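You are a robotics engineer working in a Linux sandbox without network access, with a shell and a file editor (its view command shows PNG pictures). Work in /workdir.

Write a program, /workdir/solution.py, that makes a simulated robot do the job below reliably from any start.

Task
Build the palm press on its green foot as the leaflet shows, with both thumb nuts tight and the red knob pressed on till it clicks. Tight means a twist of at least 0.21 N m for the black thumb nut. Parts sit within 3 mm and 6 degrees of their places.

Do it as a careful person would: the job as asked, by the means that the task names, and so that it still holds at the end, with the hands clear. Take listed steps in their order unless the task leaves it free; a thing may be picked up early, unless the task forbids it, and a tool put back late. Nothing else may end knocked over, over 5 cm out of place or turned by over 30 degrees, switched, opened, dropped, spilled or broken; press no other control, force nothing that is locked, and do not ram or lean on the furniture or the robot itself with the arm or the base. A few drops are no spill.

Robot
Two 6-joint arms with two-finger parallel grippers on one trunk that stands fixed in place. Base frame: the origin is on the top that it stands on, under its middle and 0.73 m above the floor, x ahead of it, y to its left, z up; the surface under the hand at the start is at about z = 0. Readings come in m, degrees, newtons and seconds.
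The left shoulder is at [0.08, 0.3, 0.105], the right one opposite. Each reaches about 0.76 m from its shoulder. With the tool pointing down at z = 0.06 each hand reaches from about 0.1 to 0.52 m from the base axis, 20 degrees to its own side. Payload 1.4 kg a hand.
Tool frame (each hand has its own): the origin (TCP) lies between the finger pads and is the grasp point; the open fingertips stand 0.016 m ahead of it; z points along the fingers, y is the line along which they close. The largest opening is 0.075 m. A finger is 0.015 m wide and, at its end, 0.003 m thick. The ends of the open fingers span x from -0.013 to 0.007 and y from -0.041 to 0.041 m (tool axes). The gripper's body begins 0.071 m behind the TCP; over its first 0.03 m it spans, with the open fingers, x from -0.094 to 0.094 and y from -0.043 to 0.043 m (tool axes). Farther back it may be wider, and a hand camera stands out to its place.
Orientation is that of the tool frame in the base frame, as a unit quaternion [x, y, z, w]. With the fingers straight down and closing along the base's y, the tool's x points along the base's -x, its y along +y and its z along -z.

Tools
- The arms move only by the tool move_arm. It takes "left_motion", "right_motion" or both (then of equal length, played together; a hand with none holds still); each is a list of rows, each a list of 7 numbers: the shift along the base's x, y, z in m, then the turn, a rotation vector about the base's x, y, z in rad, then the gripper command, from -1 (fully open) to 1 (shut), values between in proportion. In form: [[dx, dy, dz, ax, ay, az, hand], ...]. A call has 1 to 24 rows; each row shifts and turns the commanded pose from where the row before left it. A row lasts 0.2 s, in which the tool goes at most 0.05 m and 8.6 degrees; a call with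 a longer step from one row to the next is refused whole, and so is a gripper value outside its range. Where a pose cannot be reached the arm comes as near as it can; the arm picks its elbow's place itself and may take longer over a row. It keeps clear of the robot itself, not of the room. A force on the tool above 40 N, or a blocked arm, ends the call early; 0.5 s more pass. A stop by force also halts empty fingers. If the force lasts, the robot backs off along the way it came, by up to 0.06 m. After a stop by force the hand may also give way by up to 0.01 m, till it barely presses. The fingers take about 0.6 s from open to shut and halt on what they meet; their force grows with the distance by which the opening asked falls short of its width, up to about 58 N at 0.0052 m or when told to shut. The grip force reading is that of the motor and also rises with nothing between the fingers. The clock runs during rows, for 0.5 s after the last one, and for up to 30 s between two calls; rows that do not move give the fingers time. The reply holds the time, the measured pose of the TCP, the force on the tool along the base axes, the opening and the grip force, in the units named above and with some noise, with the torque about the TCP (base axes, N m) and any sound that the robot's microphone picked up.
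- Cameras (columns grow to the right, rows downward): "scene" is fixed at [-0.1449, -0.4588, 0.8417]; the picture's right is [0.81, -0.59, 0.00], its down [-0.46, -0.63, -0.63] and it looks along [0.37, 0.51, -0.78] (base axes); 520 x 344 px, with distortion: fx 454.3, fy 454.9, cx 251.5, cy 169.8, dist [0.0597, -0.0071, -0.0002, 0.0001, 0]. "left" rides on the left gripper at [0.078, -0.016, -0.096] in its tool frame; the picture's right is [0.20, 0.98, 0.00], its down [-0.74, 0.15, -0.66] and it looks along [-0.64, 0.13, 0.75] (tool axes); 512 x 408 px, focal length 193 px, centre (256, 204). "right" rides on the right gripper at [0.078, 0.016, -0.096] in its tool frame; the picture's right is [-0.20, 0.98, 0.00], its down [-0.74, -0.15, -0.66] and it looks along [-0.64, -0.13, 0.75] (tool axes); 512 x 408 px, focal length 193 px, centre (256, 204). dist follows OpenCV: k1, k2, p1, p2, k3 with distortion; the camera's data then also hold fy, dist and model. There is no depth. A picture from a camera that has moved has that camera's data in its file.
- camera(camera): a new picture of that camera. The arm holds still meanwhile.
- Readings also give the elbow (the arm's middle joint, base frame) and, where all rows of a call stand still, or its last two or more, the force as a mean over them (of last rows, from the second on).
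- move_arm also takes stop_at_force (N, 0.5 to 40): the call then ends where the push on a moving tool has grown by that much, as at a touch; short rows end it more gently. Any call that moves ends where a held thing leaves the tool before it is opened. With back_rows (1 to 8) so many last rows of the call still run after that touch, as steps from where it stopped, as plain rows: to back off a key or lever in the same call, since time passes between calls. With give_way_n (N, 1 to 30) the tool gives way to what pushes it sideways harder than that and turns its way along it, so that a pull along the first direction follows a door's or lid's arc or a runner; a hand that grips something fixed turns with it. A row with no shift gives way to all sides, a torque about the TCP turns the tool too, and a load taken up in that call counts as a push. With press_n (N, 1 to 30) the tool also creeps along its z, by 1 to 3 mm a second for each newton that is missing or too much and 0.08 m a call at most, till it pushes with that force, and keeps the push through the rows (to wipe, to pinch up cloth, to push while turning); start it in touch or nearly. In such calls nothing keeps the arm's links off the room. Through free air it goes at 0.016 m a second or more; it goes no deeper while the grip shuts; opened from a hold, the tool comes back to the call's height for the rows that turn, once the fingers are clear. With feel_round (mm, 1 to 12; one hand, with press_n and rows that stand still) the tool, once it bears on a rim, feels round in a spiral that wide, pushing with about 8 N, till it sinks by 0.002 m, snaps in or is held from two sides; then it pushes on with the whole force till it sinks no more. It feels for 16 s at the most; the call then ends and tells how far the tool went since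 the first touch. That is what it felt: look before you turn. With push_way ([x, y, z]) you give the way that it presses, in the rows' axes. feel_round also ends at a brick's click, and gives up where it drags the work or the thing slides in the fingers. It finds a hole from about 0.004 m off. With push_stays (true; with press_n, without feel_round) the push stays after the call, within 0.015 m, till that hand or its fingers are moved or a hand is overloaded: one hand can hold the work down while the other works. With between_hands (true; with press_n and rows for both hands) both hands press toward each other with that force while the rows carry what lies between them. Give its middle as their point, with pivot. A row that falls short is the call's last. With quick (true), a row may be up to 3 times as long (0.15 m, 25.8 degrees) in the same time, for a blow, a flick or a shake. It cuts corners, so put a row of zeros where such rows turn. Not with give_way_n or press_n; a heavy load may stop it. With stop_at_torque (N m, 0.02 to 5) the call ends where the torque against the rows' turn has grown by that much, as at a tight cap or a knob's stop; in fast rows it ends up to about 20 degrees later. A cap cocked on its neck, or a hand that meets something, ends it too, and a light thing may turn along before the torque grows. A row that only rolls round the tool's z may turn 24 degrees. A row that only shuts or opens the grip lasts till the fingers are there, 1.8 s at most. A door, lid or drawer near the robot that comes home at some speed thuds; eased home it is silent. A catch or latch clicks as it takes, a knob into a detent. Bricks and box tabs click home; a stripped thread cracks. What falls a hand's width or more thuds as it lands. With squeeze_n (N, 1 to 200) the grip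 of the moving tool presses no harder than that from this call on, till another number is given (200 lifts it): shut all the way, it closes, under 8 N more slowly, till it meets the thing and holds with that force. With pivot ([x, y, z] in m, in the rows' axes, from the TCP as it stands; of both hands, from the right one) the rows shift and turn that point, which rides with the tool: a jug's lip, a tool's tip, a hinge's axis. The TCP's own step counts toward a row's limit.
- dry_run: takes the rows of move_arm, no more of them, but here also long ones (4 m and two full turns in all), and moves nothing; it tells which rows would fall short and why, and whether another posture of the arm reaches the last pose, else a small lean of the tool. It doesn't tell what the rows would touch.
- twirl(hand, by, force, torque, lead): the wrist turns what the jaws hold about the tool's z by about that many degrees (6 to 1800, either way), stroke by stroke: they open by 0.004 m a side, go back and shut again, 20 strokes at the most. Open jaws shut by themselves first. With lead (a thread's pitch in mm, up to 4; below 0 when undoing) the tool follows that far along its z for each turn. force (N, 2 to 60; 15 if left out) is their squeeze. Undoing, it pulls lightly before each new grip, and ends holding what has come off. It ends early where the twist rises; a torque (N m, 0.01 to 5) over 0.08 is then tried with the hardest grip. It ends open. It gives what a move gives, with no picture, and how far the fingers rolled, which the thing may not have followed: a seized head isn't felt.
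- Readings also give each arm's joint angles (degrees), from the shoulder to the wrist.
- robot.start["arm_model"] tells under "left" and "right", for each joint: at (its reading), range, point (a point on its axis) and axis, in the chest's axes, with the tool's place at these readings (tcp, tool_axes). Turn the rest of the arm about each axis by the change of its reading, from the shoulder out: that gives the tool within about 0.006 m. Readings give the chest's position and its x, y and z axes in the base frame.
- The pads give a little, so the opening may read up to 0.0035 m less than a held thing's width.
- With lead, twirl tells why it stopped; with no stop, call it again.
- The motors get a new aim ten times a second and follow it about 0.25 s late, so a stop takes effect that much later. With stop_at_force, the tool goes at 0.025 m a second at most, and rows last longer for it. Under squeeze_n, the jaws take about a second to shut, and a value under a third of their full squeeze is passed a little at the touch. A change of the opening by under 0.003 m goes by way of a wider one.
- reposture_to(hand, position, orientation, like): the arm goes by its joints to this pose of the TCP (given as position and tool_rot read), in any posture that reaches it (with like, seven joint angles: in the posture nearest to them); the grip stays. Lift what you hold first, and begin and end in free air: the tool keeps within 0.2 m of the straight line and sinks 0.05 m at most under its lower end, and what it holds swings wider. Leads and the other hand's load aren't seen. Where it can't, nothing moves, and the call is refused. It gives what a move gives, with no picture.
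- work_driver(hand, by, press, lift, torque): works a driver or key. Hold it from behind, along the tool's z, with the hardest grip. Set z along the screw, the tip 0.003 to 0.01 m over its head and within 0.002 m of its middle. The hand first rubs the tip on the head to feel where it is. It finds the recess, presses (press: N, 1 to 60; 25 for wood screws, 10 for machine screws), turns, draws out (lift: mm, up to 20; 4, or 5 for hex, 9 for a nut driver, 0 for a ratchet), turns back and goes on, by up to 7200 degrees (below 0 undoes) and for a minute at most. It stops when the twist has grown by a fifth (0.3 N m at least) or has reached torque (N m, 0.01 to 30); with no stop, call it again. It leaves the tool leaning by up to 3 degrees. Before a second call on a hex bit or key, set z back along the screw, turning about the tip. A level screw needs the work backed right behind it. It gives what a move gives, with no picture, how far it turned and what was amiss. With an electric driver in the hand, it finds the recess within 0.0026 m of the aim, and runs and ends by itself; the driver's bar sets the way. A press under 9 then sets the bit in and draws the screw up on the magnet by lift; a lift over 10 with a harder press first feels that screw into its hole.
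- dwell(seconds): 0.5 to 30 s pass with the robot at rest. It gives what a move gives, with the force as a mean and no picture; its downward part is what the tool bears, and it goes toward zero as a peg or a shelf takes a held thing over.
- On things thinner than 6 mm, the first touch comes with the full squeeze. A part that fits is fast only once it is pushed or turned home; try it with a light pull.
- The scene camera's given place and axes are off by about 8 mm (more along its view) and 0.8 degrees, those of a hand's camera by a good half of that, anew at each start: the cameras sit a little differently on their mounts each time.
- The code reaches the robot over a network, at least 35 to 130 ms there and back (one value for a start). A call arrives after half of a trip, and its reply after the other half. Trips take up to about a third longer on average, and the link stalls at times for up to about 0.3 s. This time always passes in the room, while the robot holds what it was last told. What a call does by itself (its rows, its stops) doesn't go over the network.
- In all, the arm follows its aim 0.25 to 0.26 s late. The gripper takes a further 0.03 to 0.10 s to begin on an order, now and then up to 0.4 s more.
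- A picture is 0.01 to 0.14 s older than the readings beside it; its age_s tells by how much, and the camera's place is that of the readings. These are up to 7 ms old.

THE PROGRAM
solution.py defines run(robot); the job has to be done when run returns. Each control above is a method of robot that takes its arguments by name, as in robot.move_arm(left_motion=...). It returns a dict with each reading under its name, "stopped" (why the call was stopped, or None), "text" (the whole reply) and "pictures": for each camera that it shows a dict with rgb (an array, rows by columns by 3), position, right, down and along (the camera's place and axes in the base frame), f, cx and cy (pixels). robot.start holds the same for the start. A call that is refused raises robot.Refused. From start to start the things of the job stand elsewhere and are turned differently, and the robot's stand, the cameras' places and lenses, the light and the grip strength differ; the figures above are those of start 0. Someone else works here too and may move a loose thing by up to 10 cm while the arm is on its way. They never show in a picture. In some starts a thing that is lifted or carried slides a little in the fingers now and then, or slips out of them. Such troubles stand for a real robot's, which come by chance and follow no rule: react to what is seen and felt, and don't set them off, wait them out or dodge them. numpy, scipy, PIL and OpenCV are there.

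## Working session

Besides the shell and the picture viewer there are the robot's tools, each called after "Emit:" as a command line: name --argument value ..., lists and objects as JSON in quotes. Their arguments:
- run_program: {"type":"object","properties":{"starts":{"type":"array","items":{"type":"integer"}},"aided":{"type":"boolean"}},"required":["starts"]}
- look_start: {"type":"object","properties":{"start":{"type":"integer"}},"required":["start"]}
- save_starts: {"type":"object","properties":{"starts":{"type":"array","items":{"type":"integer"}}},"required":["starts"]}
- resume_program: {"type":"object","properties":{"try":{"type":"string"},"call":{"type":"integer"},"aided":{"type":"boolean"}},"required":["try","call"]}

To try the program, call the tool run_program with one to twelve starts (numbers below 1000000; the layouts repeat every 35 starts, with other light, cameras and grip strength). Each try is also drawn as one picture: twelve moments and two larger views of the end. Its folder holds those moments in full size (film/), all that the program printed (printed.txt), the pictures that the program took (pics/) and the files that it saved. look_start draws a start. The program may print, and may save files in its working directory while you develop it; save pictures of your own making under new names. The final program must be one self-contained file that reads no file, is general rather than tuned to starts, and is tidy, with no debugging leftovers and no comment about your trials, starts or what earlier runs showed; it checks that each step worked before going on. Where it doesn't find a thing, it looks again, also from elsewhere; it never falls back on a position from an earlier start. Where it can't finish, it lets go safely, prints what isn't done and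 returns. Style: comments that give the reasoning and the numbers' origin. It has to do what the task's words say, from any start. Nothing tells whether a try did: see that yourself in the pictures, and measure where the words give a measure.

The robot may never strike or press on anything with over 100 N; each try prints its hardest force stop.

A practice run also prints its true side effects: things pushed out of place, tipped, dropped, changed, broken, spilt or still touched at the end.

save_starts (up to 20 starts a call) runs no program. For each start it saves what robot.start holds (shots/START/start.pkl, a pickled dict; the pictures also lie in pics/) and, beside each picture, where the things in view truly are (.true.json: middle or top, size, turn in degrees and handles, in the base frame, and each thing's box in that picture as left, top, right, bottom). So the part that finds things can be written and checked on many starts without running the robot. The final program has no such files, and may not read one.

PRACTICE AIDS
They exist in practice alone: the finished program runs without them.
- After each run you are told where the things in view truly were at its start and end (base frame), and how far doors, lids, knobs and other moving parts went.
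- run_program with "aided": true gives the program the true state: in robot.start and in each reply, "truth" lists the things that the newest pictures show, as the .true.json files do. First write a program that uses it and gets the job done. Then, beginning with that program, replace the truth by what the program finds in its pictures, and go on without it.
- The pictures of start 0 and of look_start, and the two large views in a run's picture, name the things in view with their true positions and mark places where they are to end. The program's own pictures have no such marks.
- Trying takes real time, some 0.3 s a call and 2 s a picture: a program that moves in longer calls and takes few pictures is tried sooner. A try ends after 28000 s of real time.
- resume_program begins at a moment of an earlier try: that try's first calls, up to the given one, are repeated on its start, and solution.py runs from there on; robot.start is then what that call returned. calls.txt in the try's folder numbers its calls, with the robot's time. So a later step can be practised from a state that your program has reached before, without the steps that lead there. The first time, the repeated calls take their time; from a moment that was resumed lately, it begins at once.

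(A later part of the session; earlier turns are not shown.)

```bash
cd /workdir; ls; wc -l src/*
```

```text
build.py
c1.py
c2.py
c3.py
c4.py
c5.py
c6.py
cov.py
cov2.py
dev.py
e1.py
e2.py
e3.py
e4.py
e5.py
e6.py
e7.py
e8.py
ed.py
f1.py
fr.py
fr2.py
kin.py
lay.py
lay2.py
lay3.py
lib0.py
mont.py
n.sh
off.py
p1.py
pics
runs
shots
sol_dev.py
solution.py
src
src_v1
src_v2
src_v3
src_v4
start0
t1.py
t10.py
t11.py
t12.py
t13.py
t14.py
t15.py
t16.py
t17.py
t18.py
t19.py
t2.py
t20.py
t21.py
t22.py
t23.py
t24.py
t25.py
t26.py
t27.py
t28.py
t3.py
t4.py
t5.py
t6.py
t7.py
t8.py
t9.py
tmp
tx.py
  101 src/a_geometry.py
  237 src/b_shapes.py
  215 src/c_arm.py
  291 src/d_vision.py
  188 src/e_calibration.py
  193 src/f_search.py
  183 src/g_motion.py
  198 src/h_grasp.py
  437 src/i_job.py
 2043 total
```

```bash
cd /workdir; cat src/a_*.py src/b_*.py
```

```text
"""Build the palm press: die, two sleeves, bridge, two thumb nuts, spring, ram, knob.

The fits are about half a millimetre wide, while the arms are soft, sticky and read
several degrees wrong. So each arm first calibrates itself by looking at the foot, the
parts are found in those same pictures, and every part is measured again by the hand's
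camera before it is gripped and before it is put in.

Units are m, rad, N and s. A pose is a 4 x 4 matrix. "The room" is the base frame, pinned
to the foot where that was first seen.
"""
import collections
import contextlib
import functools
import itertools

import cv2
import numpy as np
from scipy.ndimage import median_filter, minimum_filter1d
from scipy.spatial.transform import Rotation

MM = 1e-3
DEG = np.pi / 180
UP = np.array([0.0, 0.0, 1.0])


class Failed(Exception):
    """A step did not work out; the text says what was seen or felt."""


class Hopeless(Exception):
    """Trying again would not help."""


# ---------------------------------------------------------------- geometry

def turn(vector):
    """The rotation matrix of a rotation vector."""
    return cv2.Rodrigues(np.array(vector, float))[0]


def turn_of(matrix):
    """The rotation vector of a rotation matrix or a pose."""
    return Rotation.from_matrix(matrix[:3, :3]).as_rotvec()


def pose(place=(0, 0, 0), axes=None):
    result = np.eye(4)
    result[:3, 3] = place
    if axes is not None:
        result[:3, :3] = axes
    return result


def inverse(frame):
    return pose(-frame[:3, 3] @ frame[:3, :3], frame[:3, :3].T)


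def carry(frame, points):
    """Points given in a frame, as seen from outside it."""
    return np.asarray(points) @ frame[:3, :3].T + frame[:3, 3]


def step(six):
    """The pose of a shift and a rotation vector."""
    return pose(six[:3], turn(six[3:]))


def step_between(first, second):
    """The six numbers for which first @ step(six) is second."""
    change = inverse(first) @ second
    return np.r_[change[:3, 3], turn_of(change)]


def step_outside(frame):
    """The matrix that restates a small step of a frame as a step outside it."""
    axes = frame[:3, :3]
    return np.block([[axes, np.cross(frame[:3, 3], axes.T).T], [0 * axes, axes]])


def raised(frame, height):
    return pose(height * UP) @ frame


def spun(frame, angle):
    return frame @ pose(axes=turn(angle * UP))


def blend(first, second, share):
    return first @ step(share * step_between(first, second))


def norm(vector):
    return np.linalg.norm(vector, axis=-1)


def hand_axes(heading, tilt, lean=0.0):
    """Fingers down, swung forward by tilt toward the heading, and sideways by lean."""
    return (turn(heading * UP) @ turn([lean, 0, 0]) @ turn([0, -tilt, 0])
            @ np.diag([-1.0, 1.0, -1.0]))


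# ---------------------------------------------------------------- shapes

def line_points(start, end, count):
    """Points along a line, each with the line's direction."""
    start, end = np.array(start, float), np.array(end, float)
    shares = np.arange(1, count + 1)[:, None] / (count + 1)
    return np.c_[start + shares * (end - start),
                 np.tile((end - start) / norm(end - start), (count, 1))]


def circle_points(x, y, z, radius):
    """Points round a level circle, about 2.5 mm apart, each with its tangent."""
    angle = np.linspace(0, 2 * np.pi, max(12, int(radius / 0.4 / MM)), endpoint=False)
    cos, sin = np.cos(angle), np.sin(angle)
    return np.c_[x + radius * cos, y + radius * sin, z + 0 * cos, -sin, cos, 0 * cos]


def slab(starts, ways, low, high):
    """Where rays enter and leave the space between two values of one coordinate."""
    one, other = (low - starts) / ways, (high - starts) / ways
    return np.minimum(one, other), np.maximum(one, other)


def outside_distance(*beyond):
    """Signed distance from a solid, given how far points lie beyond each pair of faces."""
    beyond = np.array(beyond)
    return np.sqrt(np.square(np.maximum(beyond, 0)).sum(0)) + np.minimum(beyond.max(0), 0)


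SKIN = 0.15 * MM  # solids shrink by this in sight tests, so as not to hide their own edges


class Round:
    """An upright cylinder, given in mm, with a bore that shows as a circle on its top."""

    def __init__(self, radius, low, high, bore=0, x=0, y=0):
        self.radius, self.low, self.high, self.bore, self.x, self.y = (
            MM * np.array([radius, low, high, bore, x, y]))

    def edges(self, eye):
        x, y, radius = self.x, self.y, self.radius
        found = [circle_points(x, y, z, radius) for z in (self.low, self.high)]
        if self.bore:
            found.append(circle_points(x, y, self.high, self.bore))
        facing = np.arctan2(eye[1] - y, eye[0] - x)
        aside = np.arccos(radius / max(np.hypot(eye[0] - x, eye[1] - y), radius))
        count = max(2, int((self.high - self.low) / (3.5 * MM)))
        for angle in (facing - aside, facing + aside):
            at = x + radius * np.cos(angle), y + radius * np.sin(angle)
            found.append(line_points((*at, self.low), (*at, self.high), count))
        return np.vstack(found)

    def hides(self, points, eye):
        ways = eye - points + 1e-12
        enter, leave = slab(points[:, 2], ways[:, 2], self.low + SKIN, self.high - SKIN)
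        off, ways = points[:, :2] - (self.x, self.y), ways[:, :2]
        a, b = (ways * ways).sum(1), (off * ways).sum(1)
        c = (off * off).sum(1) - (self.radius - SKIN) ** 2
        root = np.sqrt(np.maximum(b * b - a * c, 0))
        enter, leave = np.maximum(enter, (-b - root) / a), np.minimum(leave, (root - b) / a)
        return np.minimum(leave, 1) > np.maximum(enter, 0)

    def beside(self, x, y):
        return [np.hypot(x - self.x, y - self.y) - self.radius]


class Coil(Round):
    """A spring, seen as the middle line of its wire: six turns, with half a turn flat at each end."""

    def edges(self, _eye):
        turns = np.linspace(0, 6, 150)
        heights = np.interp(turns, (0.5, 5.5), (self.low + 0.8 * MM, self.high - 0.8 * MM))
        around = (self.radius + self.bore) / 2 * np.exp(2j * np.pi * turns)
        points = np.c_[around.real, around.imag, heights]
        tangents = np.gradient(points, axis=0)
        return np.c_[points, tangents / norm(tangents)[:, None]]

    def hides(self, points, _eye):
        return np.zeros(len(points), bool)


class Block:
    """An upright box about the z axis, given in mm by its half sizes and two heights."""

    def __init__(self, half_x, half_y, low, high):
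        self.half_x, self.half_y, self.low, self.high = MM * np.array([half_x, half_y, low, high])

    def edges(self, _eye):
        corners = np.array([(1, 1), (-1, 1), (-1, -1), (1, -1)]) * (self.half_x, self.half_y)
        found = []
        for one, other in zip(corners, np.roll(corners, 1, 0)):
            count = int(norm(one - other) / (4 * MM))
            found += [line_points((*one, z), (*other, z), count) for z in (self.low, self.high)]
            found.append(line_points((*one, self.low), (*one, self.high), 3))
        return np.vstack(found)

    def hides(self, points, eye):
        enter, leave = slab(points, eye - points + 1e-12,
                            np.array([-self.half_x, -self.half_y, self.low]) + SKIN,
                            np.array([self.half_x, self.half_y, self.high]) - SKIN)
        return np.minimum(leave.min(1), 1) > np.maximum(enter.max(1), 0)

    def beside(self, x, y):
        return [abs(x) - self.half_x, abs(y) - self.half_y]


# The kit's dimensions, measured photogrammetrically. Each origin is the middle of the
# underside. Foot and bridge are long along their x.
SHAPES = {
    "foot": [Block(84.9, 44.9, 0.6, 17.9), Round(13.2, 17.8, 17.9)]
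    + [Round(3.7, 17.9, 108.3, x=x) for x in (-50, 50)]
    + [Round(3.9, 108.3, 122.4, x=x) for x in (-50, 50)]
    + [Round(5.1, 17.9, 22.1, x=x, y=y) for x in (-74.1, 74.1) for y in (-33, 33)],
    "die": [Round(12.6, 0.4, 20.2, bore=10.3)],
    "sleeve": [Round(11, 0.4, 75, bore=4.5)],
    "bridge": [Block(67.9, 18, 0.4, 16), Round(8.8, 16, 24.2, bore=6.6)]
    + [Round(4.2, 15.9, 16, x=x) for x in (-50, 50)],
    "nut": [Round(14.7, 5.3, 14.8, bore=3.9), Round(8, 0.4, 5.3)],
    "spring": [Coil(11.7, 0, 30, bore=10.3)],
    "ram": [Round(5.8, 0.4, 82.2), Round(14, 82.2, 89.6), Round(4.9, 89.6, 100.4)],
    "knob": [Round(11.2, 0.4, 16.3), Round(20.8, 16.3, 25.2)],
    "press": [Block(68, 20, 0, 124)],  # the room that the built press takes
    # The camera mast and the arms' turrets, as wide as dry_run keeps a hand away from them.
    "robot": [Round(55, 0, 65), Round(25, 65, 900)]
    + [Round(radius, 0, high, x=60, y=y) for radius, high in ((78, 100), (56, 165))
       for y in (-300, 300)],
}


class Thing:
    """A piece of the kit and where it is believed to be (None while that is unknown)."""

    def __init__(self, kind, frame=None):
        self.kind, self.frame, self.solids = kind, frame, SHAPES[kind]
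        self.hull = np.vstack([solid.edges(UP)[:, :3] for solid in self.solids])
        self.height, self.reach = self.hull[:, 2].max(), norm(self.hull).max()
        self.wire = isinstance(self.solids[0], Coil)
        # A part that is there has a third or more of its edges met, the spring's thin wire a
        # fifth; clutter stays under these shares.
        self.least_met = 0.15 if self.wire else 0.24
        self.fitted = False
        self.hints = []  # poses to check first while it is missing

    @property
    def place(self):
        return self.frame[:3, 3]

    @property
    def upright(self):
        return self.frame[2, 2] > np.cos(15 * DEG)

    @property
    def looks_round(self):
        return self.kind not in ("bridge", "foot") and abs(self.frame[2, 2]) > np.cos(15 * DEG)

    @property
    def middle(self):
        return carry(self.frame, self.height / 2 * UP)

    @property
    def top(self):
        return carry(self.frame, self.hull)[:, 2].max()

    def resting(self, place, axes):
        """The pose with these axes in which it rests with its middle above a place."""
        turned = (self.hull - self.height / 2 * UP) @ axes.T
        return pose(place - turned[:, 2].min() * UP, axes) @ pose(-self.height / 2 * UP)

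    def pieces(self):
        return [carry(self.frame, solid.edges(UP)[:, :3]) for solid in self.solids]

    def edges(self, eye):
        """Points on the edges and outlines as seen from the eye, and their tangents."""
        eye = carry(inverse(self.frame), eye)
        found = np.vstack([solid.edges(eye) for solid in self.solids])
        return carry(self.frame, found[:, :3]), found[:, 3:] @ self.frame[:3, :3].T

    def hides(self, points, eye):
        back = inverse(self.frame)
        points, eye = carry(back, points), carry(back, eye)
        return np.any([solid.hides(points, eye) for solid in self.solids], axis=0)

    def distance(self, points):
        """The hands come from above, so all that lies under an upright solid counts as in it."""
        x, y, z = carry(inverse(self.frame), points).T
        under = np.inf if self.upright else 0
        return np.min([outside_distance(*solid.beside(x, y),
                                        np.maximum(z - solid.high, solid.low - under - z))
                       for solid in self.solids], axis=0)


WIDEST = 0.075
PAD = MM * np.array([-2, 0, 6])  # the middle of the pads' ends, in the tool frame
# A finger is a blade. Its sections in mm, measured with the other hand's camera:
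# tool z, least and greatest tool x, and thickness outward from the pad.
FINGER_SECTIONS = MM * np.array([(15.7, -6.3, 5.4, 3.0), (-12, -30, 6, 7.6), (-30, -46, 6, 15.2),
                                 (-44, -66, 6, 21), (-52, -92, 6, 24), (-71, -92, 6, 25)])
# Straight stretches of a finger's outline in its own camera: (x, from the pad, z) in mm.
FINGER_OUTLINE = [((5.39, 0, 15.63), (5.39, 3.04, 15.63), 1),
                  ((5.39, 3.04, 15.63), (5.94, 7.62, -12.02), 10),
                  ((5.94, 7.62, -12.02), (6.03, 23.74, -50.69), 16),
                  ((-6.28, 0, 15.62), (-45.47, 1.78, -30.0), 14)]


def hand_pieces(opening):
    """Fingers, slide plate and motor as convex pieces, 2 x 2 x 2 corners in the tool frame."""
    pieces = []
    for side in (-1, 1):
        rings = [[[(x, side * (opening / 2 + y), z) for x in (least, most)] for y in (0, thick)]
                 for z, least, most, thick in FINGER_SECTIONS]
        pieces += [np.array(pair) for pair in zip(rings, rings[1:])]
    return pieces + [box_corners((-94, 6), (-43, 43), (-88, -71)),
                     box_corners((-73, -15), (-29, 29), (-195, -88))]


def box_corners(xs, ys, zs):
    return MM * np.array(list(itertools.product(xs, ys, zs)), float).reshape(2, 2, 2, 3)


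@functools.lru_cache(maxsize=32)
def hand_surface(opening):
    """Points on the whole hand with its camera, too close for a stud to pass between them."""
    rails = box_corners((-94, 6), (-43, 43), (-71, -58))
    camera = box_corners((70, 102), (-38, 38), (-127, -90))
    bracket = box_corners((-15, 70), (-22, 22), (-122, -105))
    found = []
    for corners in hand_pieces(opening) + [rails, camera, bracket]:
        for axis in range(3):
            first, second = np.moveaxis(corners, axis, 0)
            count = int(norm(second - first).max() / (8 * MM)) + 2
            corners = np.linspace(first, second, count, axis=axis)
        outer = np.ones(corners.shape[:3], bool)
        outer[1:-1, 1:-1, 1:-1] = False
        found.append(corners[outer])
    return np.unique(np.vstack(found).round(4), axis=0)
```

```bash
cd /workdir; cat src/c_*.py src/d_*.py
```

```text
# ---------------------------------------------------------------- the arms

# Link lengths as robot.start["arm_model"] gives them. Joints here: yaw, shoulder, elbow,
# wrist pitch, wrist swing and roll, signed alike for both arms. The limits keep some
# degrees from the stops.
UPPER_ARM, FOREARM, WRIST = 0.264, np.array([0.245, 0, 0.06]), 0.074
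SHOULDER_AHEAD, WRIST_TO_TCP = 0.02, np.array([0.044, 0, 0.1662])
LOWEST = DEG * np.array([-145, -85, 5, -85, -85, -110])
HIGHEST = DEG * np.array([145, 115, 172, 85, 85, 110])
FINGERS_DOWN = hand_axes(0, 0)

# A joint is a spring (N m per rad) toward its aim and sticks till that is some tenths of a
# degree away. These values were fitted to the readings after small steps.
STIFFNESS = np.array([80, 80, 80, 10, 10, 10])
FRICTION = DEG * np.array([0.39, 0.45, 0.82, 0.68, 0.73, 0.6])
FRICTION_PER_LOAD = DEG * np.array([0, 0.09, 0, 0, 0, 0])

# What lies between the readings and the truth, as 5 rows of 6: joint zero errors, the
# camera's error on its mount, the error of the arm's base, flex (rad per N m) and play.
# Typical values and spreads are from calibrating this type of arm on the foot.
USUAL_ERRORS = np.array([np.zeros(6), np.zeros(6), [0, 0, 0, 0, -1.2 * DEG, 0],
                         DEG * np.array([0, 0.045, 0.06, 0.27, 0.4, 0.15]),
                         DEG * np.array([0.18, 0.05, 0.03, 0.02, 0.05, 0.05])])
ERROR_SPREADS = np.array([DEG * np.array([3, 0.6, 0.6, 2, 2, 4]),
                          [6 * MM] * 3 + [0.4 * DEG] * 3,
                          [25 * MM, 25 * MM, 5 * MM, 0.3 * DEG, 0.5 * DEG, 0.3 * DEG],
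                          DEG * np.array([0.001, 0.015, 0.03, 0.07, 0.1, 0.1]),
                          DEG * np.array([0.03, 0.02, 0.02, 0.02, 0.02, 0.02])])


def chain(base, joints):
    """The tool's pose, and a point on each joint's axis with that axis."""
    links = [([0, 0, 0], 2, 0), ([SHOULDER_AHEAD, 0, 0], 1, 0), (UPPER_ARM * UP, 1, np.pi / 2),
             (FOREARM, 1, np.pi / 2), (-WRIST * UP, 0, 0), ([0, 0, 0], 2, 0)]
    place, axes, points, ways = base, np.eye(3), [], []
    for (link, axis, straight), angle in zip(links, joints):
        place = place + axes @ link
        points.append(place)
        ways.append(axes[:, axis])
        axes = axes @ turn(np.eye(3)[axis] * (angle - straight))
    axes = axes @ FINGERS_DOWN
    return pose(place + axes @ WRIST_TO_TCP, axes), np.array(points), np.array(ways)


def jacobian(base, joints):
    """Shift of the TCP and turn of the tool for each joint's turn."""
    tool, points, ways = chain(base, joints)
    return np.c_[np.cross(ways, tool[:3, 3] - points), ways].T


def unchain(base, tool):
    """The elbow-up joint angles for a pose; one too far away gets a straight elbow."""
    wrist = carry(tool, -WRIST_TO_TCP) - base
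    yaw = np.arctan2(wrist[1], wrist[0])
    rest = turn(-yaw * UP) @ tool[:3, :3] @ FINGERS_DOWN
    pitch = np.arctan2(rest[0, 2], rest[2, 2])
    out = np.hypot(*wrist[:2]) - SHOULDER_AHEAD + WRIST * np.sin(pitch)
    up = wrist[2] + WRIST * np.cos(pitch)
    fore = norm(FOREARM)
    cos = (out ** 2 + up ** 2 - UPPER_ARM ** 2 - fore ** 2) / (2 * UPPER_ARM * fore)
    bend = np.arccos(np.clip(cos, -1, 1))
    shoulder = np.arctan2(out, up) - np.arctan2(fore * np.sin(bend),
                                                UPPER_ARM + fore * np.cos(bend))
    elbow = bend + np.arctan2(FOREARM[2], FOREARM[0])
    return np.array([yaw, shoulder, elbow, pitch + np.pi - shoulder - elbow,
                     -np.arcsin(np.clip(rest[1, 2], -1, 1)), np.arctan2(rest[1, 0], rest[1, 1])])


def spare_angle(joints):
    """How far the joints are from their limits; the elbow is kept from going straight."""
    return min((joints - LOWEST).min(), (HIGHEST - joints).min(), joints[2] - 28 * DEG)


def weight_torques(base, joints):
    """The arm's own weight on each joint; the masses are rough, the fitted flex scales them."""
    tool, points, ways = chain(base, joints)
    masses = np.array([0, 1.5, 1.0, 0.47, 0.4, 0.7])
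    middles = np.vstack([(points[:4] + points[1:5]) / 2,
                         points[4] + np.array([[0, 0, 0.02], [0.008, 0, 0.08]]) @ tool[:3, :3].T])
    moments = np.array([masses[i:] @ (middles[i:] - points[i]) for i in range(6)])
    return 9.81 * (ways[:, 1] * moments[:, 0] - ways[:, 0] * moments[:, 1])


class Arm:
    """One arm: its readings, its calibration and the aim that its motors were last given."""

    def __init__(self, robot, name):
        self.robot, self.name = robot, name
        self.side = 1 if name == "left" else -1
        self.base = np.array([0.06, 0.3 * self.side, 0.105])
        self.errors = USUAL_ERRORS.copy()
        self.take_reading(robot.start)
        self.aim = self.target = self.joints  # what the motors are told, and what is meant
        self.trims = np.zeros((2, 6))  # learnt additions to the lead, for turning either way
        self.grip = -1.0
        self.heard = ""
        self.barred = []  # joint angles at which a try has failed
        self.grasp = self.in_hand = None  # how a part was taken, and its pose in the tool frame
        self.given_mount = inverse(chain(self.base, self.joints)[0]) @ camera_pose(
            robot.start["pictures"][name])

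    def take_reading(self, reply):
        """Joint angles come in steps of 0.1 degree; the TCP's reading (0.1 mm) sharpens them."""
        self.reply = reply
        yaw, shoulder, _, elbow, pitch, swing, roll = reply[self.name + "_joint angles"]
        joints = DEG * np.array([-self.side * yaw, shoulder, elbow, pitch,
                                 self.side * (swing - 90), self.side * roll])
        miss = reply[self.name + "_position"] - chain(self.base, joints)[0][:3, 3]
        slopes = jacobian(self.base, joints)[:3]
        trust = (0.12 * MM / (0.04 * DEG)) ** 2
        self.joints = joints + slopes.T @ np.linalg.solve(slopes @ slopes.T + trust * np.eye(3),
                                                          miss)
        self.opening = reply[self.name + "_gripper_width"]

    def mirrored(self, joints):
        return joints * (self.side, 1, 1, 1, self.side, self.side)

    def posture(self):
        """All that the true pose depends on: joints, their load, and the side of their play."""
        return (self.joints, weight_torques(self.base, self.joints),
                np.tanh((self.aim - self.joints) / (0.23 * DEG)))

    def stand(self, errors):
        return pose(self.base) @ step(errors[2]) @ pose(-self.base)

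    def tool_at(self, posture, errors):
        joints, load, side = posture
        true_joints = joints + errors[0] + errors[3] * load - errors[4] * side
        return self.stand(errors) @ chain(self.base, true_joints)[0]

    def mount(self, errors):
        return self.given_mount @ step(errors[1])

    @property
    def tool(self):
        """Where the tool truly is in the room."""
        return self.tool_at(self.posture(), self.errors)

    def tool_for(self, joints):
        """Where the tool truly is at these joint readings."""
        return self.tool_at((joints, weight_torques(self.base, joints), 0), self.errors)

    @property
    def goal(self):
        """The pose that the tool is meant to have."""
        return self.tool_for(self.target)

    def lead(self, joints, sides):
        """How far beyond the joints the aim has to lie to turn them these ways (1, 0 or -1)."""
        friction = FRICTION + FRICTION_PER_LOAD * abs(weight_torques(self.base, joints))
        return sides * friction + (self.trims * [1 + sides, 1 - sides]).mean(0)

    def joints_for(self, tool):
        """The joint readings at which the tool truly has this pose."""
        joints = unchain(self.base, inverse(self.stand(self.errors)) @ tool)
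        return joints - self.errors[0] - self.errors[3] * weight_torques(self.base, joints)

    def motion(self, aims):
        """The argument of move_arm or dry_run that gives the motors one aim per row."""
        tools = [chain(self.base, aim)[0] for aim in [self.aim, *aims]]
        return {self.name + "_motion": [
            np.r_[after[:3, 3] - before[:3, 3], turn_of(after @ inverse(before)),
                  self.grip].tolist() for before, after in zip(tools, tools[1:])]}

    def can_follow(self, path):
        """Whether the robot's guard against meeting itself lets the arm take this path."""
        thinned = path[::-(len(path) // 24 + 1)][::-1]
        return "fall short" not in self.robot.dry_run(**self.motion(thinned))["text"]

    def send(self, aims, **options):
        """Play the aims. Whatever ends a call early also sets the aim to where the arm is."""
        aims = np.clip(aims, LOWEST - 2 * DEG, HIGHEST + 2 * DEG)
        for first in range(0, len(aims), 24):
            batch = aims[first:first + 24]
            self.take_reading(self.robot.move_arm(**self.motion(batch), **options))
            self.aim = batch[-1]
            self.heard += self.reply.get("heard") or ""
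            if self.reply["stopped"] or "out of reach" in self.reply["text"]:
                self.aim = self.target = self.joints
                raise Failed(f"{self.name} arm: {self.reply['stopped'] or 'out of reach'}")

    def rows_through(self, corners, pace=1.0):
        """Aims from corner to corner in joint space, within a row's 50 mm and 8.6 degrees."""
        aims = [self.aim]
        for corner in corners:
            start, change = aims[-1], corner - aims[-1]
            speeds = np.array([jacobian(self.base, start + share * change) @ change
                               for share in np.linspace(0, 1, 5)])
            need = max(norm(speeds[:, :3]).max() / 0.046, norm(speeds[:, 3:]).max() / (8 * DEG))
            count = int(need / pace) + 1
            aims += [start + change * (i + 1) / count for i in range(count)]
        return aims[1:]

    def restate_aim(self, joints):
        """Rows are relative; this absolute move makes the motors' aim known."""
        tool = chain(self.base, joints)[0]
        with contextlib.suppress(self.robot.Refused):  # close to the robot's body it declines
            self.take_reading(self.robot.reposture_to(
                hand=self.name, position=tool[:3, 3].tolist(),
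                orientation=Rotation.from_matrix(tool[:3, :3]).as_quat().tolist(),
                like=self.reply[self.name + "_joint angles"]))
            self.aim = self.target = joints

    @property
    def held(self):
        return self.grasp and self.grasp.part

    def grips(self, width):
        """Whether the shut fingers stand at a width, less what the pads give."""
        return abs(self.opening + 1.5 * MM - width) < 3 * MM

    def look(self):
        return View(self, self.robot.camera(camera=self.name)["pictures"][self.name])


# ---------------------------------------------------------------- pictures

def camera_pose(picture):
    axes = np.column_stack([picture["right"], picture["down"], picture["along"]])
    return pose(picture["position"], Rotation.from_matrix(axes).as_matrix())


def sample(image, pixels, smoothing=cv2.INTER_LINEAR):
    """An image's values at a 2-d array of pixel positions; zero outside it."""
    return cv2.remap(image, pixels.astype(np.float32), None, smoothing)


def ramp(values, zero_at, one_at):
    return np.clip((values - zero_at) / (one_at - zero_at), 0, 1)


class View:
    """A picture from a hand's camera, with the camera's pose in the room."""

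    def __init__(self, arm, picture):
        self.arm, self.posture, self.opening = arm, arm.posture(), arm.opening
        self.rgb = np.asarray(picture["rgb"])
        self.focus = picture["f"]
        self.centre = np.array([picture["cx"], picture["cy"]]) - 0.5  # counts pixel middles
        self.foot_fit = None
        self.follow_calibration()

    def follow_calibration(self):
        """Take the pose from the arm's calibration and blank out the hand itself."""
        mount = self.arm.mount(self.arm.errors)
        self.frame = self.arm.tool_at(self.posture, self.arm.errors) @ mount
        hand = self.outline_mask(hand_pieces(self.opening), mount)
        self.clear = 1 - cv2.dilate(hand, np.ones((7, 7), np.uint8))
        self.clear[:3] = self.clear[-3:] = self.clear[:, :3] = self.clear[:, -3:] = 0

    @property
    def eye(self):
        return self.frame[:3, 3]

    def project(self, points, camera=None):
        """Pixel positions; what lies behind the camera lands far outside the picture."""
        seen = carry(inverse(self.frame if camera is None else camera), points)
        depth = seen[..., 2:]
        pixels = self.centre + self.focus * seen[..., :2] / np.maximum(depth, 0.01)
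        return np.where(depth > 0.01, pixels, -1e4)

    def shows(self, points):
        columns, rows = np.clip(np.rint(self.project(points)).astype(int), 0,
                                np.array(self.clear.shape[::-1]) - 1).T
        return self.clear[rows, columns] > 0

    def outline_mask(self, pieces, camera=None):
        """The pixels covered by some convex pieces, each given by its points."""
        mask = np.zeros(self.rgb.shape[:2], np.uint8)
        for points in pieces:
            pixels = self.project(points.reshape(-1, 3), camera)
            pixels = pixels[pixels[:, 0] > -1e4]
            if len(pixels):
                cv2.fillConvexPoly(mask, cv2.convexHull(np.rint(pixels).astype(np.int32)), 1)
        return mask

    def smooth(self, blur=0.6):
        return cv2.GaussianBlur(self.rgb.astype(np.float32), (0, 0), blur)

    def tones(self):
        """Brightness, redness and blueness against the bench top, as logarithms.

        Ratios to the bench cancel the camera's colour cast; the last two also ignore shadows.
        """
        red, green, blue = cv2.split(np.log((self.smooth(0.8) + 4) / (self.arm.bench_colour + 4)))
        return green, red - green, blue - green

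    def colour(self, name):
        """How much each pixel has the named colour, from 0 to 1."""
        return COLOURS[name](*self.tones()).astype(np.float32)


# Each ramp runs from a tone that the bench or a shadow may have to one that the part has.
COLOURS = {
    "green": lambda light, red, blue: ramp(red, -0.2, -0.36),
    "brass": lambda light, red, blue: ramp(blue, -0.4, -0.8),
    "red": lambda light, red, blue: ramp(red, 0.45, 0.8),
    "black": lambda light, red, blue: (ramp(light, -0.3, -0.6) * ramp(blue, -0.05, 0.05)
                                       * ramp(abs(red), 0.3, 0.15)),
    "steel": lambda light, red, blue: (ramp(light, -0.8, -0.5) * ramp(blue, 0.01, 0.06)
                                       * ramp(abs(red), 0.3, 0.15)),
    "wood": lambda light, red, blue: ramp(red, 0.05, 0.12) * ramp(blue, -0.05, -0.12),
    "paper": lambda light, red, blue: ramp(light, -0.5, -0.2) * ramp(blue, 0.05, 0.11),
}


def normals_of(view, camera, points, tangents):
    """Pixel positions of edge points and the unit normals of their edges in the picture."""
    pixels = view.project(points, camera)
    along = view.project(points + 0.1 * MM * tangents, camera) - pixels
    return pixels, along[..., ::-1] * (1, -1) / (norm(along)[..., None] + 1e-12)


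def find_edges(image, pixels, normals, reach, wire):
    """Offset along each normal to the clearest colour step, or thin line, and its size."""
    offsets = np.arange(-reach - 2.5, reach + 2.51, 0.5)
    across = pixels[:, None] + offsets[:, None] * normals[:, None]
    along = normals[:, None, ::-1] * (1, -1)
    profile = np.atleast_3d(sum(sample(image, across + k * along, cv2.INTER_CUBIC)
                                for k in (-1, 0, 1)) / 3)
    if wire:
        steps = norm(profile[:, 4:-4] - (profile[:, 8:] + profile[:, :-8]) / 2)
    else:
        steps = norm(profile[:, 5:-3] - profile[:, 3:-5])
    before, here, after, offsets = steps[:, :-2], steps[:, 1:-1], steps[:, 2:], offsets[5:-5]
    peaks = here * ((here >= before) & (here > after))
    best = np.argmax(peaks * np.exp(-(offsets / reach) ** 2), axis=1)
    at = np.arange(len(pixels)), best
    bend = np.minimum(before[at] - 2 * here[at] + after[at], -1e-6)
    return offsets[best] + np.clip(0.25 * (before[at] - after[at]) / bend, -0.5, 0.5), peaks[at]


def visible_edges(view, thing, others=()):
    """The thing's edge points and tangents that no piece of the kit hides in this view."""
    points, tangents = thing.edges(view.eye)
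    seen = ~np.any([other.hides(points, view.eye) for other in (thing, *others)], axis=0)
    return points[seen], tangents[seen]


def edge_equations(view, image, camera, points, tangents, reach, wire=False):
    """Normal equations for the camera step that lays the points onto the picture's edges.

    Also returns each point's weight: near 1 on a clear edge that is already met, else near 0.
    """
    shown = view.shows(points)
    if not shown.any():
        return np.zeros((6, 6)), np.zeros(6), np.zeros(0)
    points = points[shown]
    pixels, normals = normals_of(view, camera, points, tangents[shown])
    offsets, sizes = find_edges(image, pixels, normals, reach, wire)
    # Grain makes steps of up to about 3 grey levels.
    support = sizes ** 2 / (sizes ** 2 + 6 ** 2) / (1 + (offsets / (0.3 * reach)) ** 2) ** 2
    # Edges under 2.5 pixels apart blur into one another.
    apart = pixels[:, None] - pixels
    ahead = abs(np.einsum("ijk,ik->ij", apart, normals))
    beside = abs(np.einsum("ijk,ik->ij", apart, normals[:, ::-1] * (1, -1)))
    crowded = ((ahead > 0.6) & (ahead < 2.5) & (beside < 1.5)).any(1)
    # Neighbouring points err together, so each counts as good to 0.3 of the reach only.
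    weights = support * np.where(crowded, 0.1, 1) / (0.3 * reach) ** 2
    seen = carry(inverse(camera), points)
    slopes = np.c_[normals, -(normals * seen[:, :2]).sum(1) / seen[:, 2]]
    slopes *= view.focus / seen[:, 2:]
    slopes = np.c_[-slopes, np.cross(slopes, seen)]
    return slopes.T @ (slopes * weights[:, None]), slopes.T @ (weights * offsets), support


def fit_camera(view, image, edges, start, spreads, reaches):
    """Move a camera from its start pose, held there by the spreads, till the edges match.

    Returns the pose, the information that the picture alone gives, and the points' weights.
    """
    camera, hold = start, np.diag(1 / np.square(spreads))
    for reach in reaches:
        information, pull, support = edge_equations(view, image, camera, *edges, reach)
        camera = camera @ step(np.linalg.solve(information + hold,
                                               pull + hold @ step_between(camera, start)))
    return camera, information, support


def refine(thing, views, spreads, others, about):
    """Move a thing till its edges match; the spreads hold it back, about a frame in the room."""
    start, images = thing.frame, [view.smooth() for view in views]
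    hold = step_outside(inverse(about) @ start)
    hold = hold.T @ np.diag(1 / np.square(spreads)) @ hold
    for reach in (3, 2, 2, 2):
        total, pulls = hold.copy(), hold @ step_between(thing.frame, start)
        for view, image in zip(views, images):
            information, pull, _ = edge_equations(view, image, view.frame,
                                                  *visible_edges(view, thing, others), reach, thing.wire)
            # A step of the thing acts like the opposite step of the camera.
            like = -step_outside(inverse(view.frame) @ thing.frame)
            total, pulls = total + like.T @ information @ like, pulls + like.T @ pull
        thing.frame = thing.frame @ step(np.linalg.solve(total, pulls))


def edge_field(rgb, wire):
    """Each pixel's edge direction as a doubled angle, scaled by how it stands out nearby."""
    slopes = np.atleast_3d(cv2.GaussianBlur(rgb.astype(np.float32), (0, 0), 0.8))
    if wire:  # a thin line shows in the slope of the slope
        slopes = np.dstack(np.gradient(slopes, axis=(0, 1)))
    down, right = np.gradient(slopes, axis=(0, 1))
    strength = (down ** 2 + right ** 2).sum(2)
    # Grain leaves slopes of about 1.5 grey levels a pixel.
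    usual = (strength + cv2.GaussianBlur(strength, (0, 0), 2.5)) + 1.5 ** 2
    return np.dstack([(right ** 2 - down ** 2).sum(2), 2 * (right * down).sum(2)]) / usual[..., None]


def edge_scores(thing, views, frames, others):
    """For each of some nearby poses, the share of a thing's edges that the views bear out."""
    moves = np.array(frames) @ inverse(thing.frame)
    axes, shifts = moves[:, :3, :3].transpose(0, 2, 1), moves[:, None, :3, 3]
    scores, count = np.zeros(len(moves)), 10  # so that a handful of points can't score high
    for view in views:
        points, tangents = visible_edges(view, thing, others)
        if view.shows(points).any():
            pixels, normals = normals_of(view, view.frame, points @ axes + shifts, tangents @ axes)
            left, top = corner = np.maximum(pixels.min((0, 1)) - 8, 0).astype(int)
            right, bottom = (pixels.max((0, 1)) + 8).astype(int)
            crop = np.s_[top:bottom, left:right]
            field = np.dstack([edge_field(view.rgb[crop], thing.wire), view.clear[crop]])
            (cos, sin, shown), (x, y) = sample(field, pixels - corner).T, normals.T
            scores += (shown * (cos * (x * x - y * y) + sin * 2 * x * y)).sum(0)
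            count += shown.sum(0)
    return scores / count


def spread_out(frame, about, *choices):
    """A pose moved in all the ways that lists of shifts and turns about a frame combine to."""
    sixes = np.array(list(itertools.product(*choices)), float)
    moves = np.tile(np.eye(4), (len(sixes), 1, 1))
    moves[:, :3, 3], moves[:, :3, :3] = sixes[:, :3], Rotation.from_rotvec(sixes[:, 3:]).as_matrix()
    return about @ moves @ inverse(about) @ frame


def locate(thing, views, frames, spreads, others=(), about=None):
    """The best of some poses for a thing, refined, and the share of its edges that are met.

    A pose some millimetres from the expected one has to be better by a sixth to win.
    """
    moved = Thing(thing.kind, thing.frame)
    ends = np.c_[thing.hull[::20], np.ones(len(thing.hull[::20]))].T
    off = np.square((frames - thing.frame) @ ends).sum(1).mean(1)
    liking, best = 6 + np.exp(-off / (4 * MM) ** 2), -np.inf
    for angle in DEG * np.arange(0, 360, 45 if thing.wire else 360):  # where the wire begins
        scores = liking * edge_scores(thing, views, spun(frames, angle), others)
        if scores.max() > best:
            best, moved.frame = scores.max(), spun(frames[scores.argmax()], angle)
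    refine(moved, views, spreads, others, pose(moved.middle) if about is None else about)
    back = thing.wire * np.arctan2(*(inverse(moved.frame) @ thing.frame)[1::-1, 0])
    return spun(moved.frame, back), edge_scores(moved, views, [moved.frame], others)[0]


def both_ways(most, pitch):
    count = int(most / pitch)
    return pitch * np.arange(-count, count + 1)


def locate_resting(thing, views, within, others=()):
    """Locate a thing that keeps its height and tilt; it may have shifted and turned a little."""
    shifts = both_ways(within, 1.3 * MM)
    turns = [0] if thing.looks_round else both_ways(within, 2 * MM) / thing.reach
    frames = spread_out(thing.frame, pose(thing.middle), shifts, shifts, [0], [0], [0], turns)
    return locate(thing, views, frames, [3 * MM, 3 * MM, 0.3 * MM, 0.1 * DEG, 0.1 * DEG, 10 * DEG],
                  others)


def locate_held(part, view, tool, others):
    """Locate a part in the fingers. They centre it along y, but it may slide down or swing."""
    pads = tool @ pose(PAD)
    level = pads @ pose(axes=turn([0, np.arctan2(-tool[2, 0], -tool[2, 2]), 0]))
    frames = spread_out(part.frame, level, both_ways(5 * MM, 1.2 * MM), [0],
                        MM * np.arange(-3, 34, 1.5), [0], both_ways(15 * DEG, 2 * MM / part.reach), [0])
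    return locate(part, [view], frames, [1.5 * MM, 0.3 * MM, 1.5 * MM, 0.3 * DEG, 2 * DEG, 0.3 * DEG],
                  others, pads)


def best_shift(evidence, mask, reach):
    """The shift in pixels that lays a mask over the most evidence, which is signed."""
    padded = np.pad(evidence.astype(np.float32), reach)
    scores = cv2.matchTemplate(padded, mask.astype(np.float32), cv2.TM_CCORR)
    return np.array(cv2.minMaxLoc(scores)[3]) - reach


class Plan:
    """A top-down grid over the bench; rows run along x, columns along y."""

    def __init__(self, least, most, cell):
        self.least, self.cell = np.array(least), cell
        self.places = np.stack(np.meshgrid(*(np.arange(a, b, cell) for a, b in zip(least, most)),
                                           indexing="ij"), -1)

    def pixels(self, view, height):
        return view.project(np.dstack([self.places, np.full(self.places.shape[:2], height)]))

    def offsets(self, reach):
        """The x and y of the cells of a square kernel."""
        count = int(np.ceil(reach / self.cell))
        return self.cell * np.mgrid[-count:count + 1, -count:count + 1]


def mean_under(image, kernel):
    kernel = kernel.astype(np.float32)
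    return cv2.filter2D(image.astype(np.float32), -1, kernel / kernel.sum(),
                        borderType=cv2.BORDER_CONSTANT)
```

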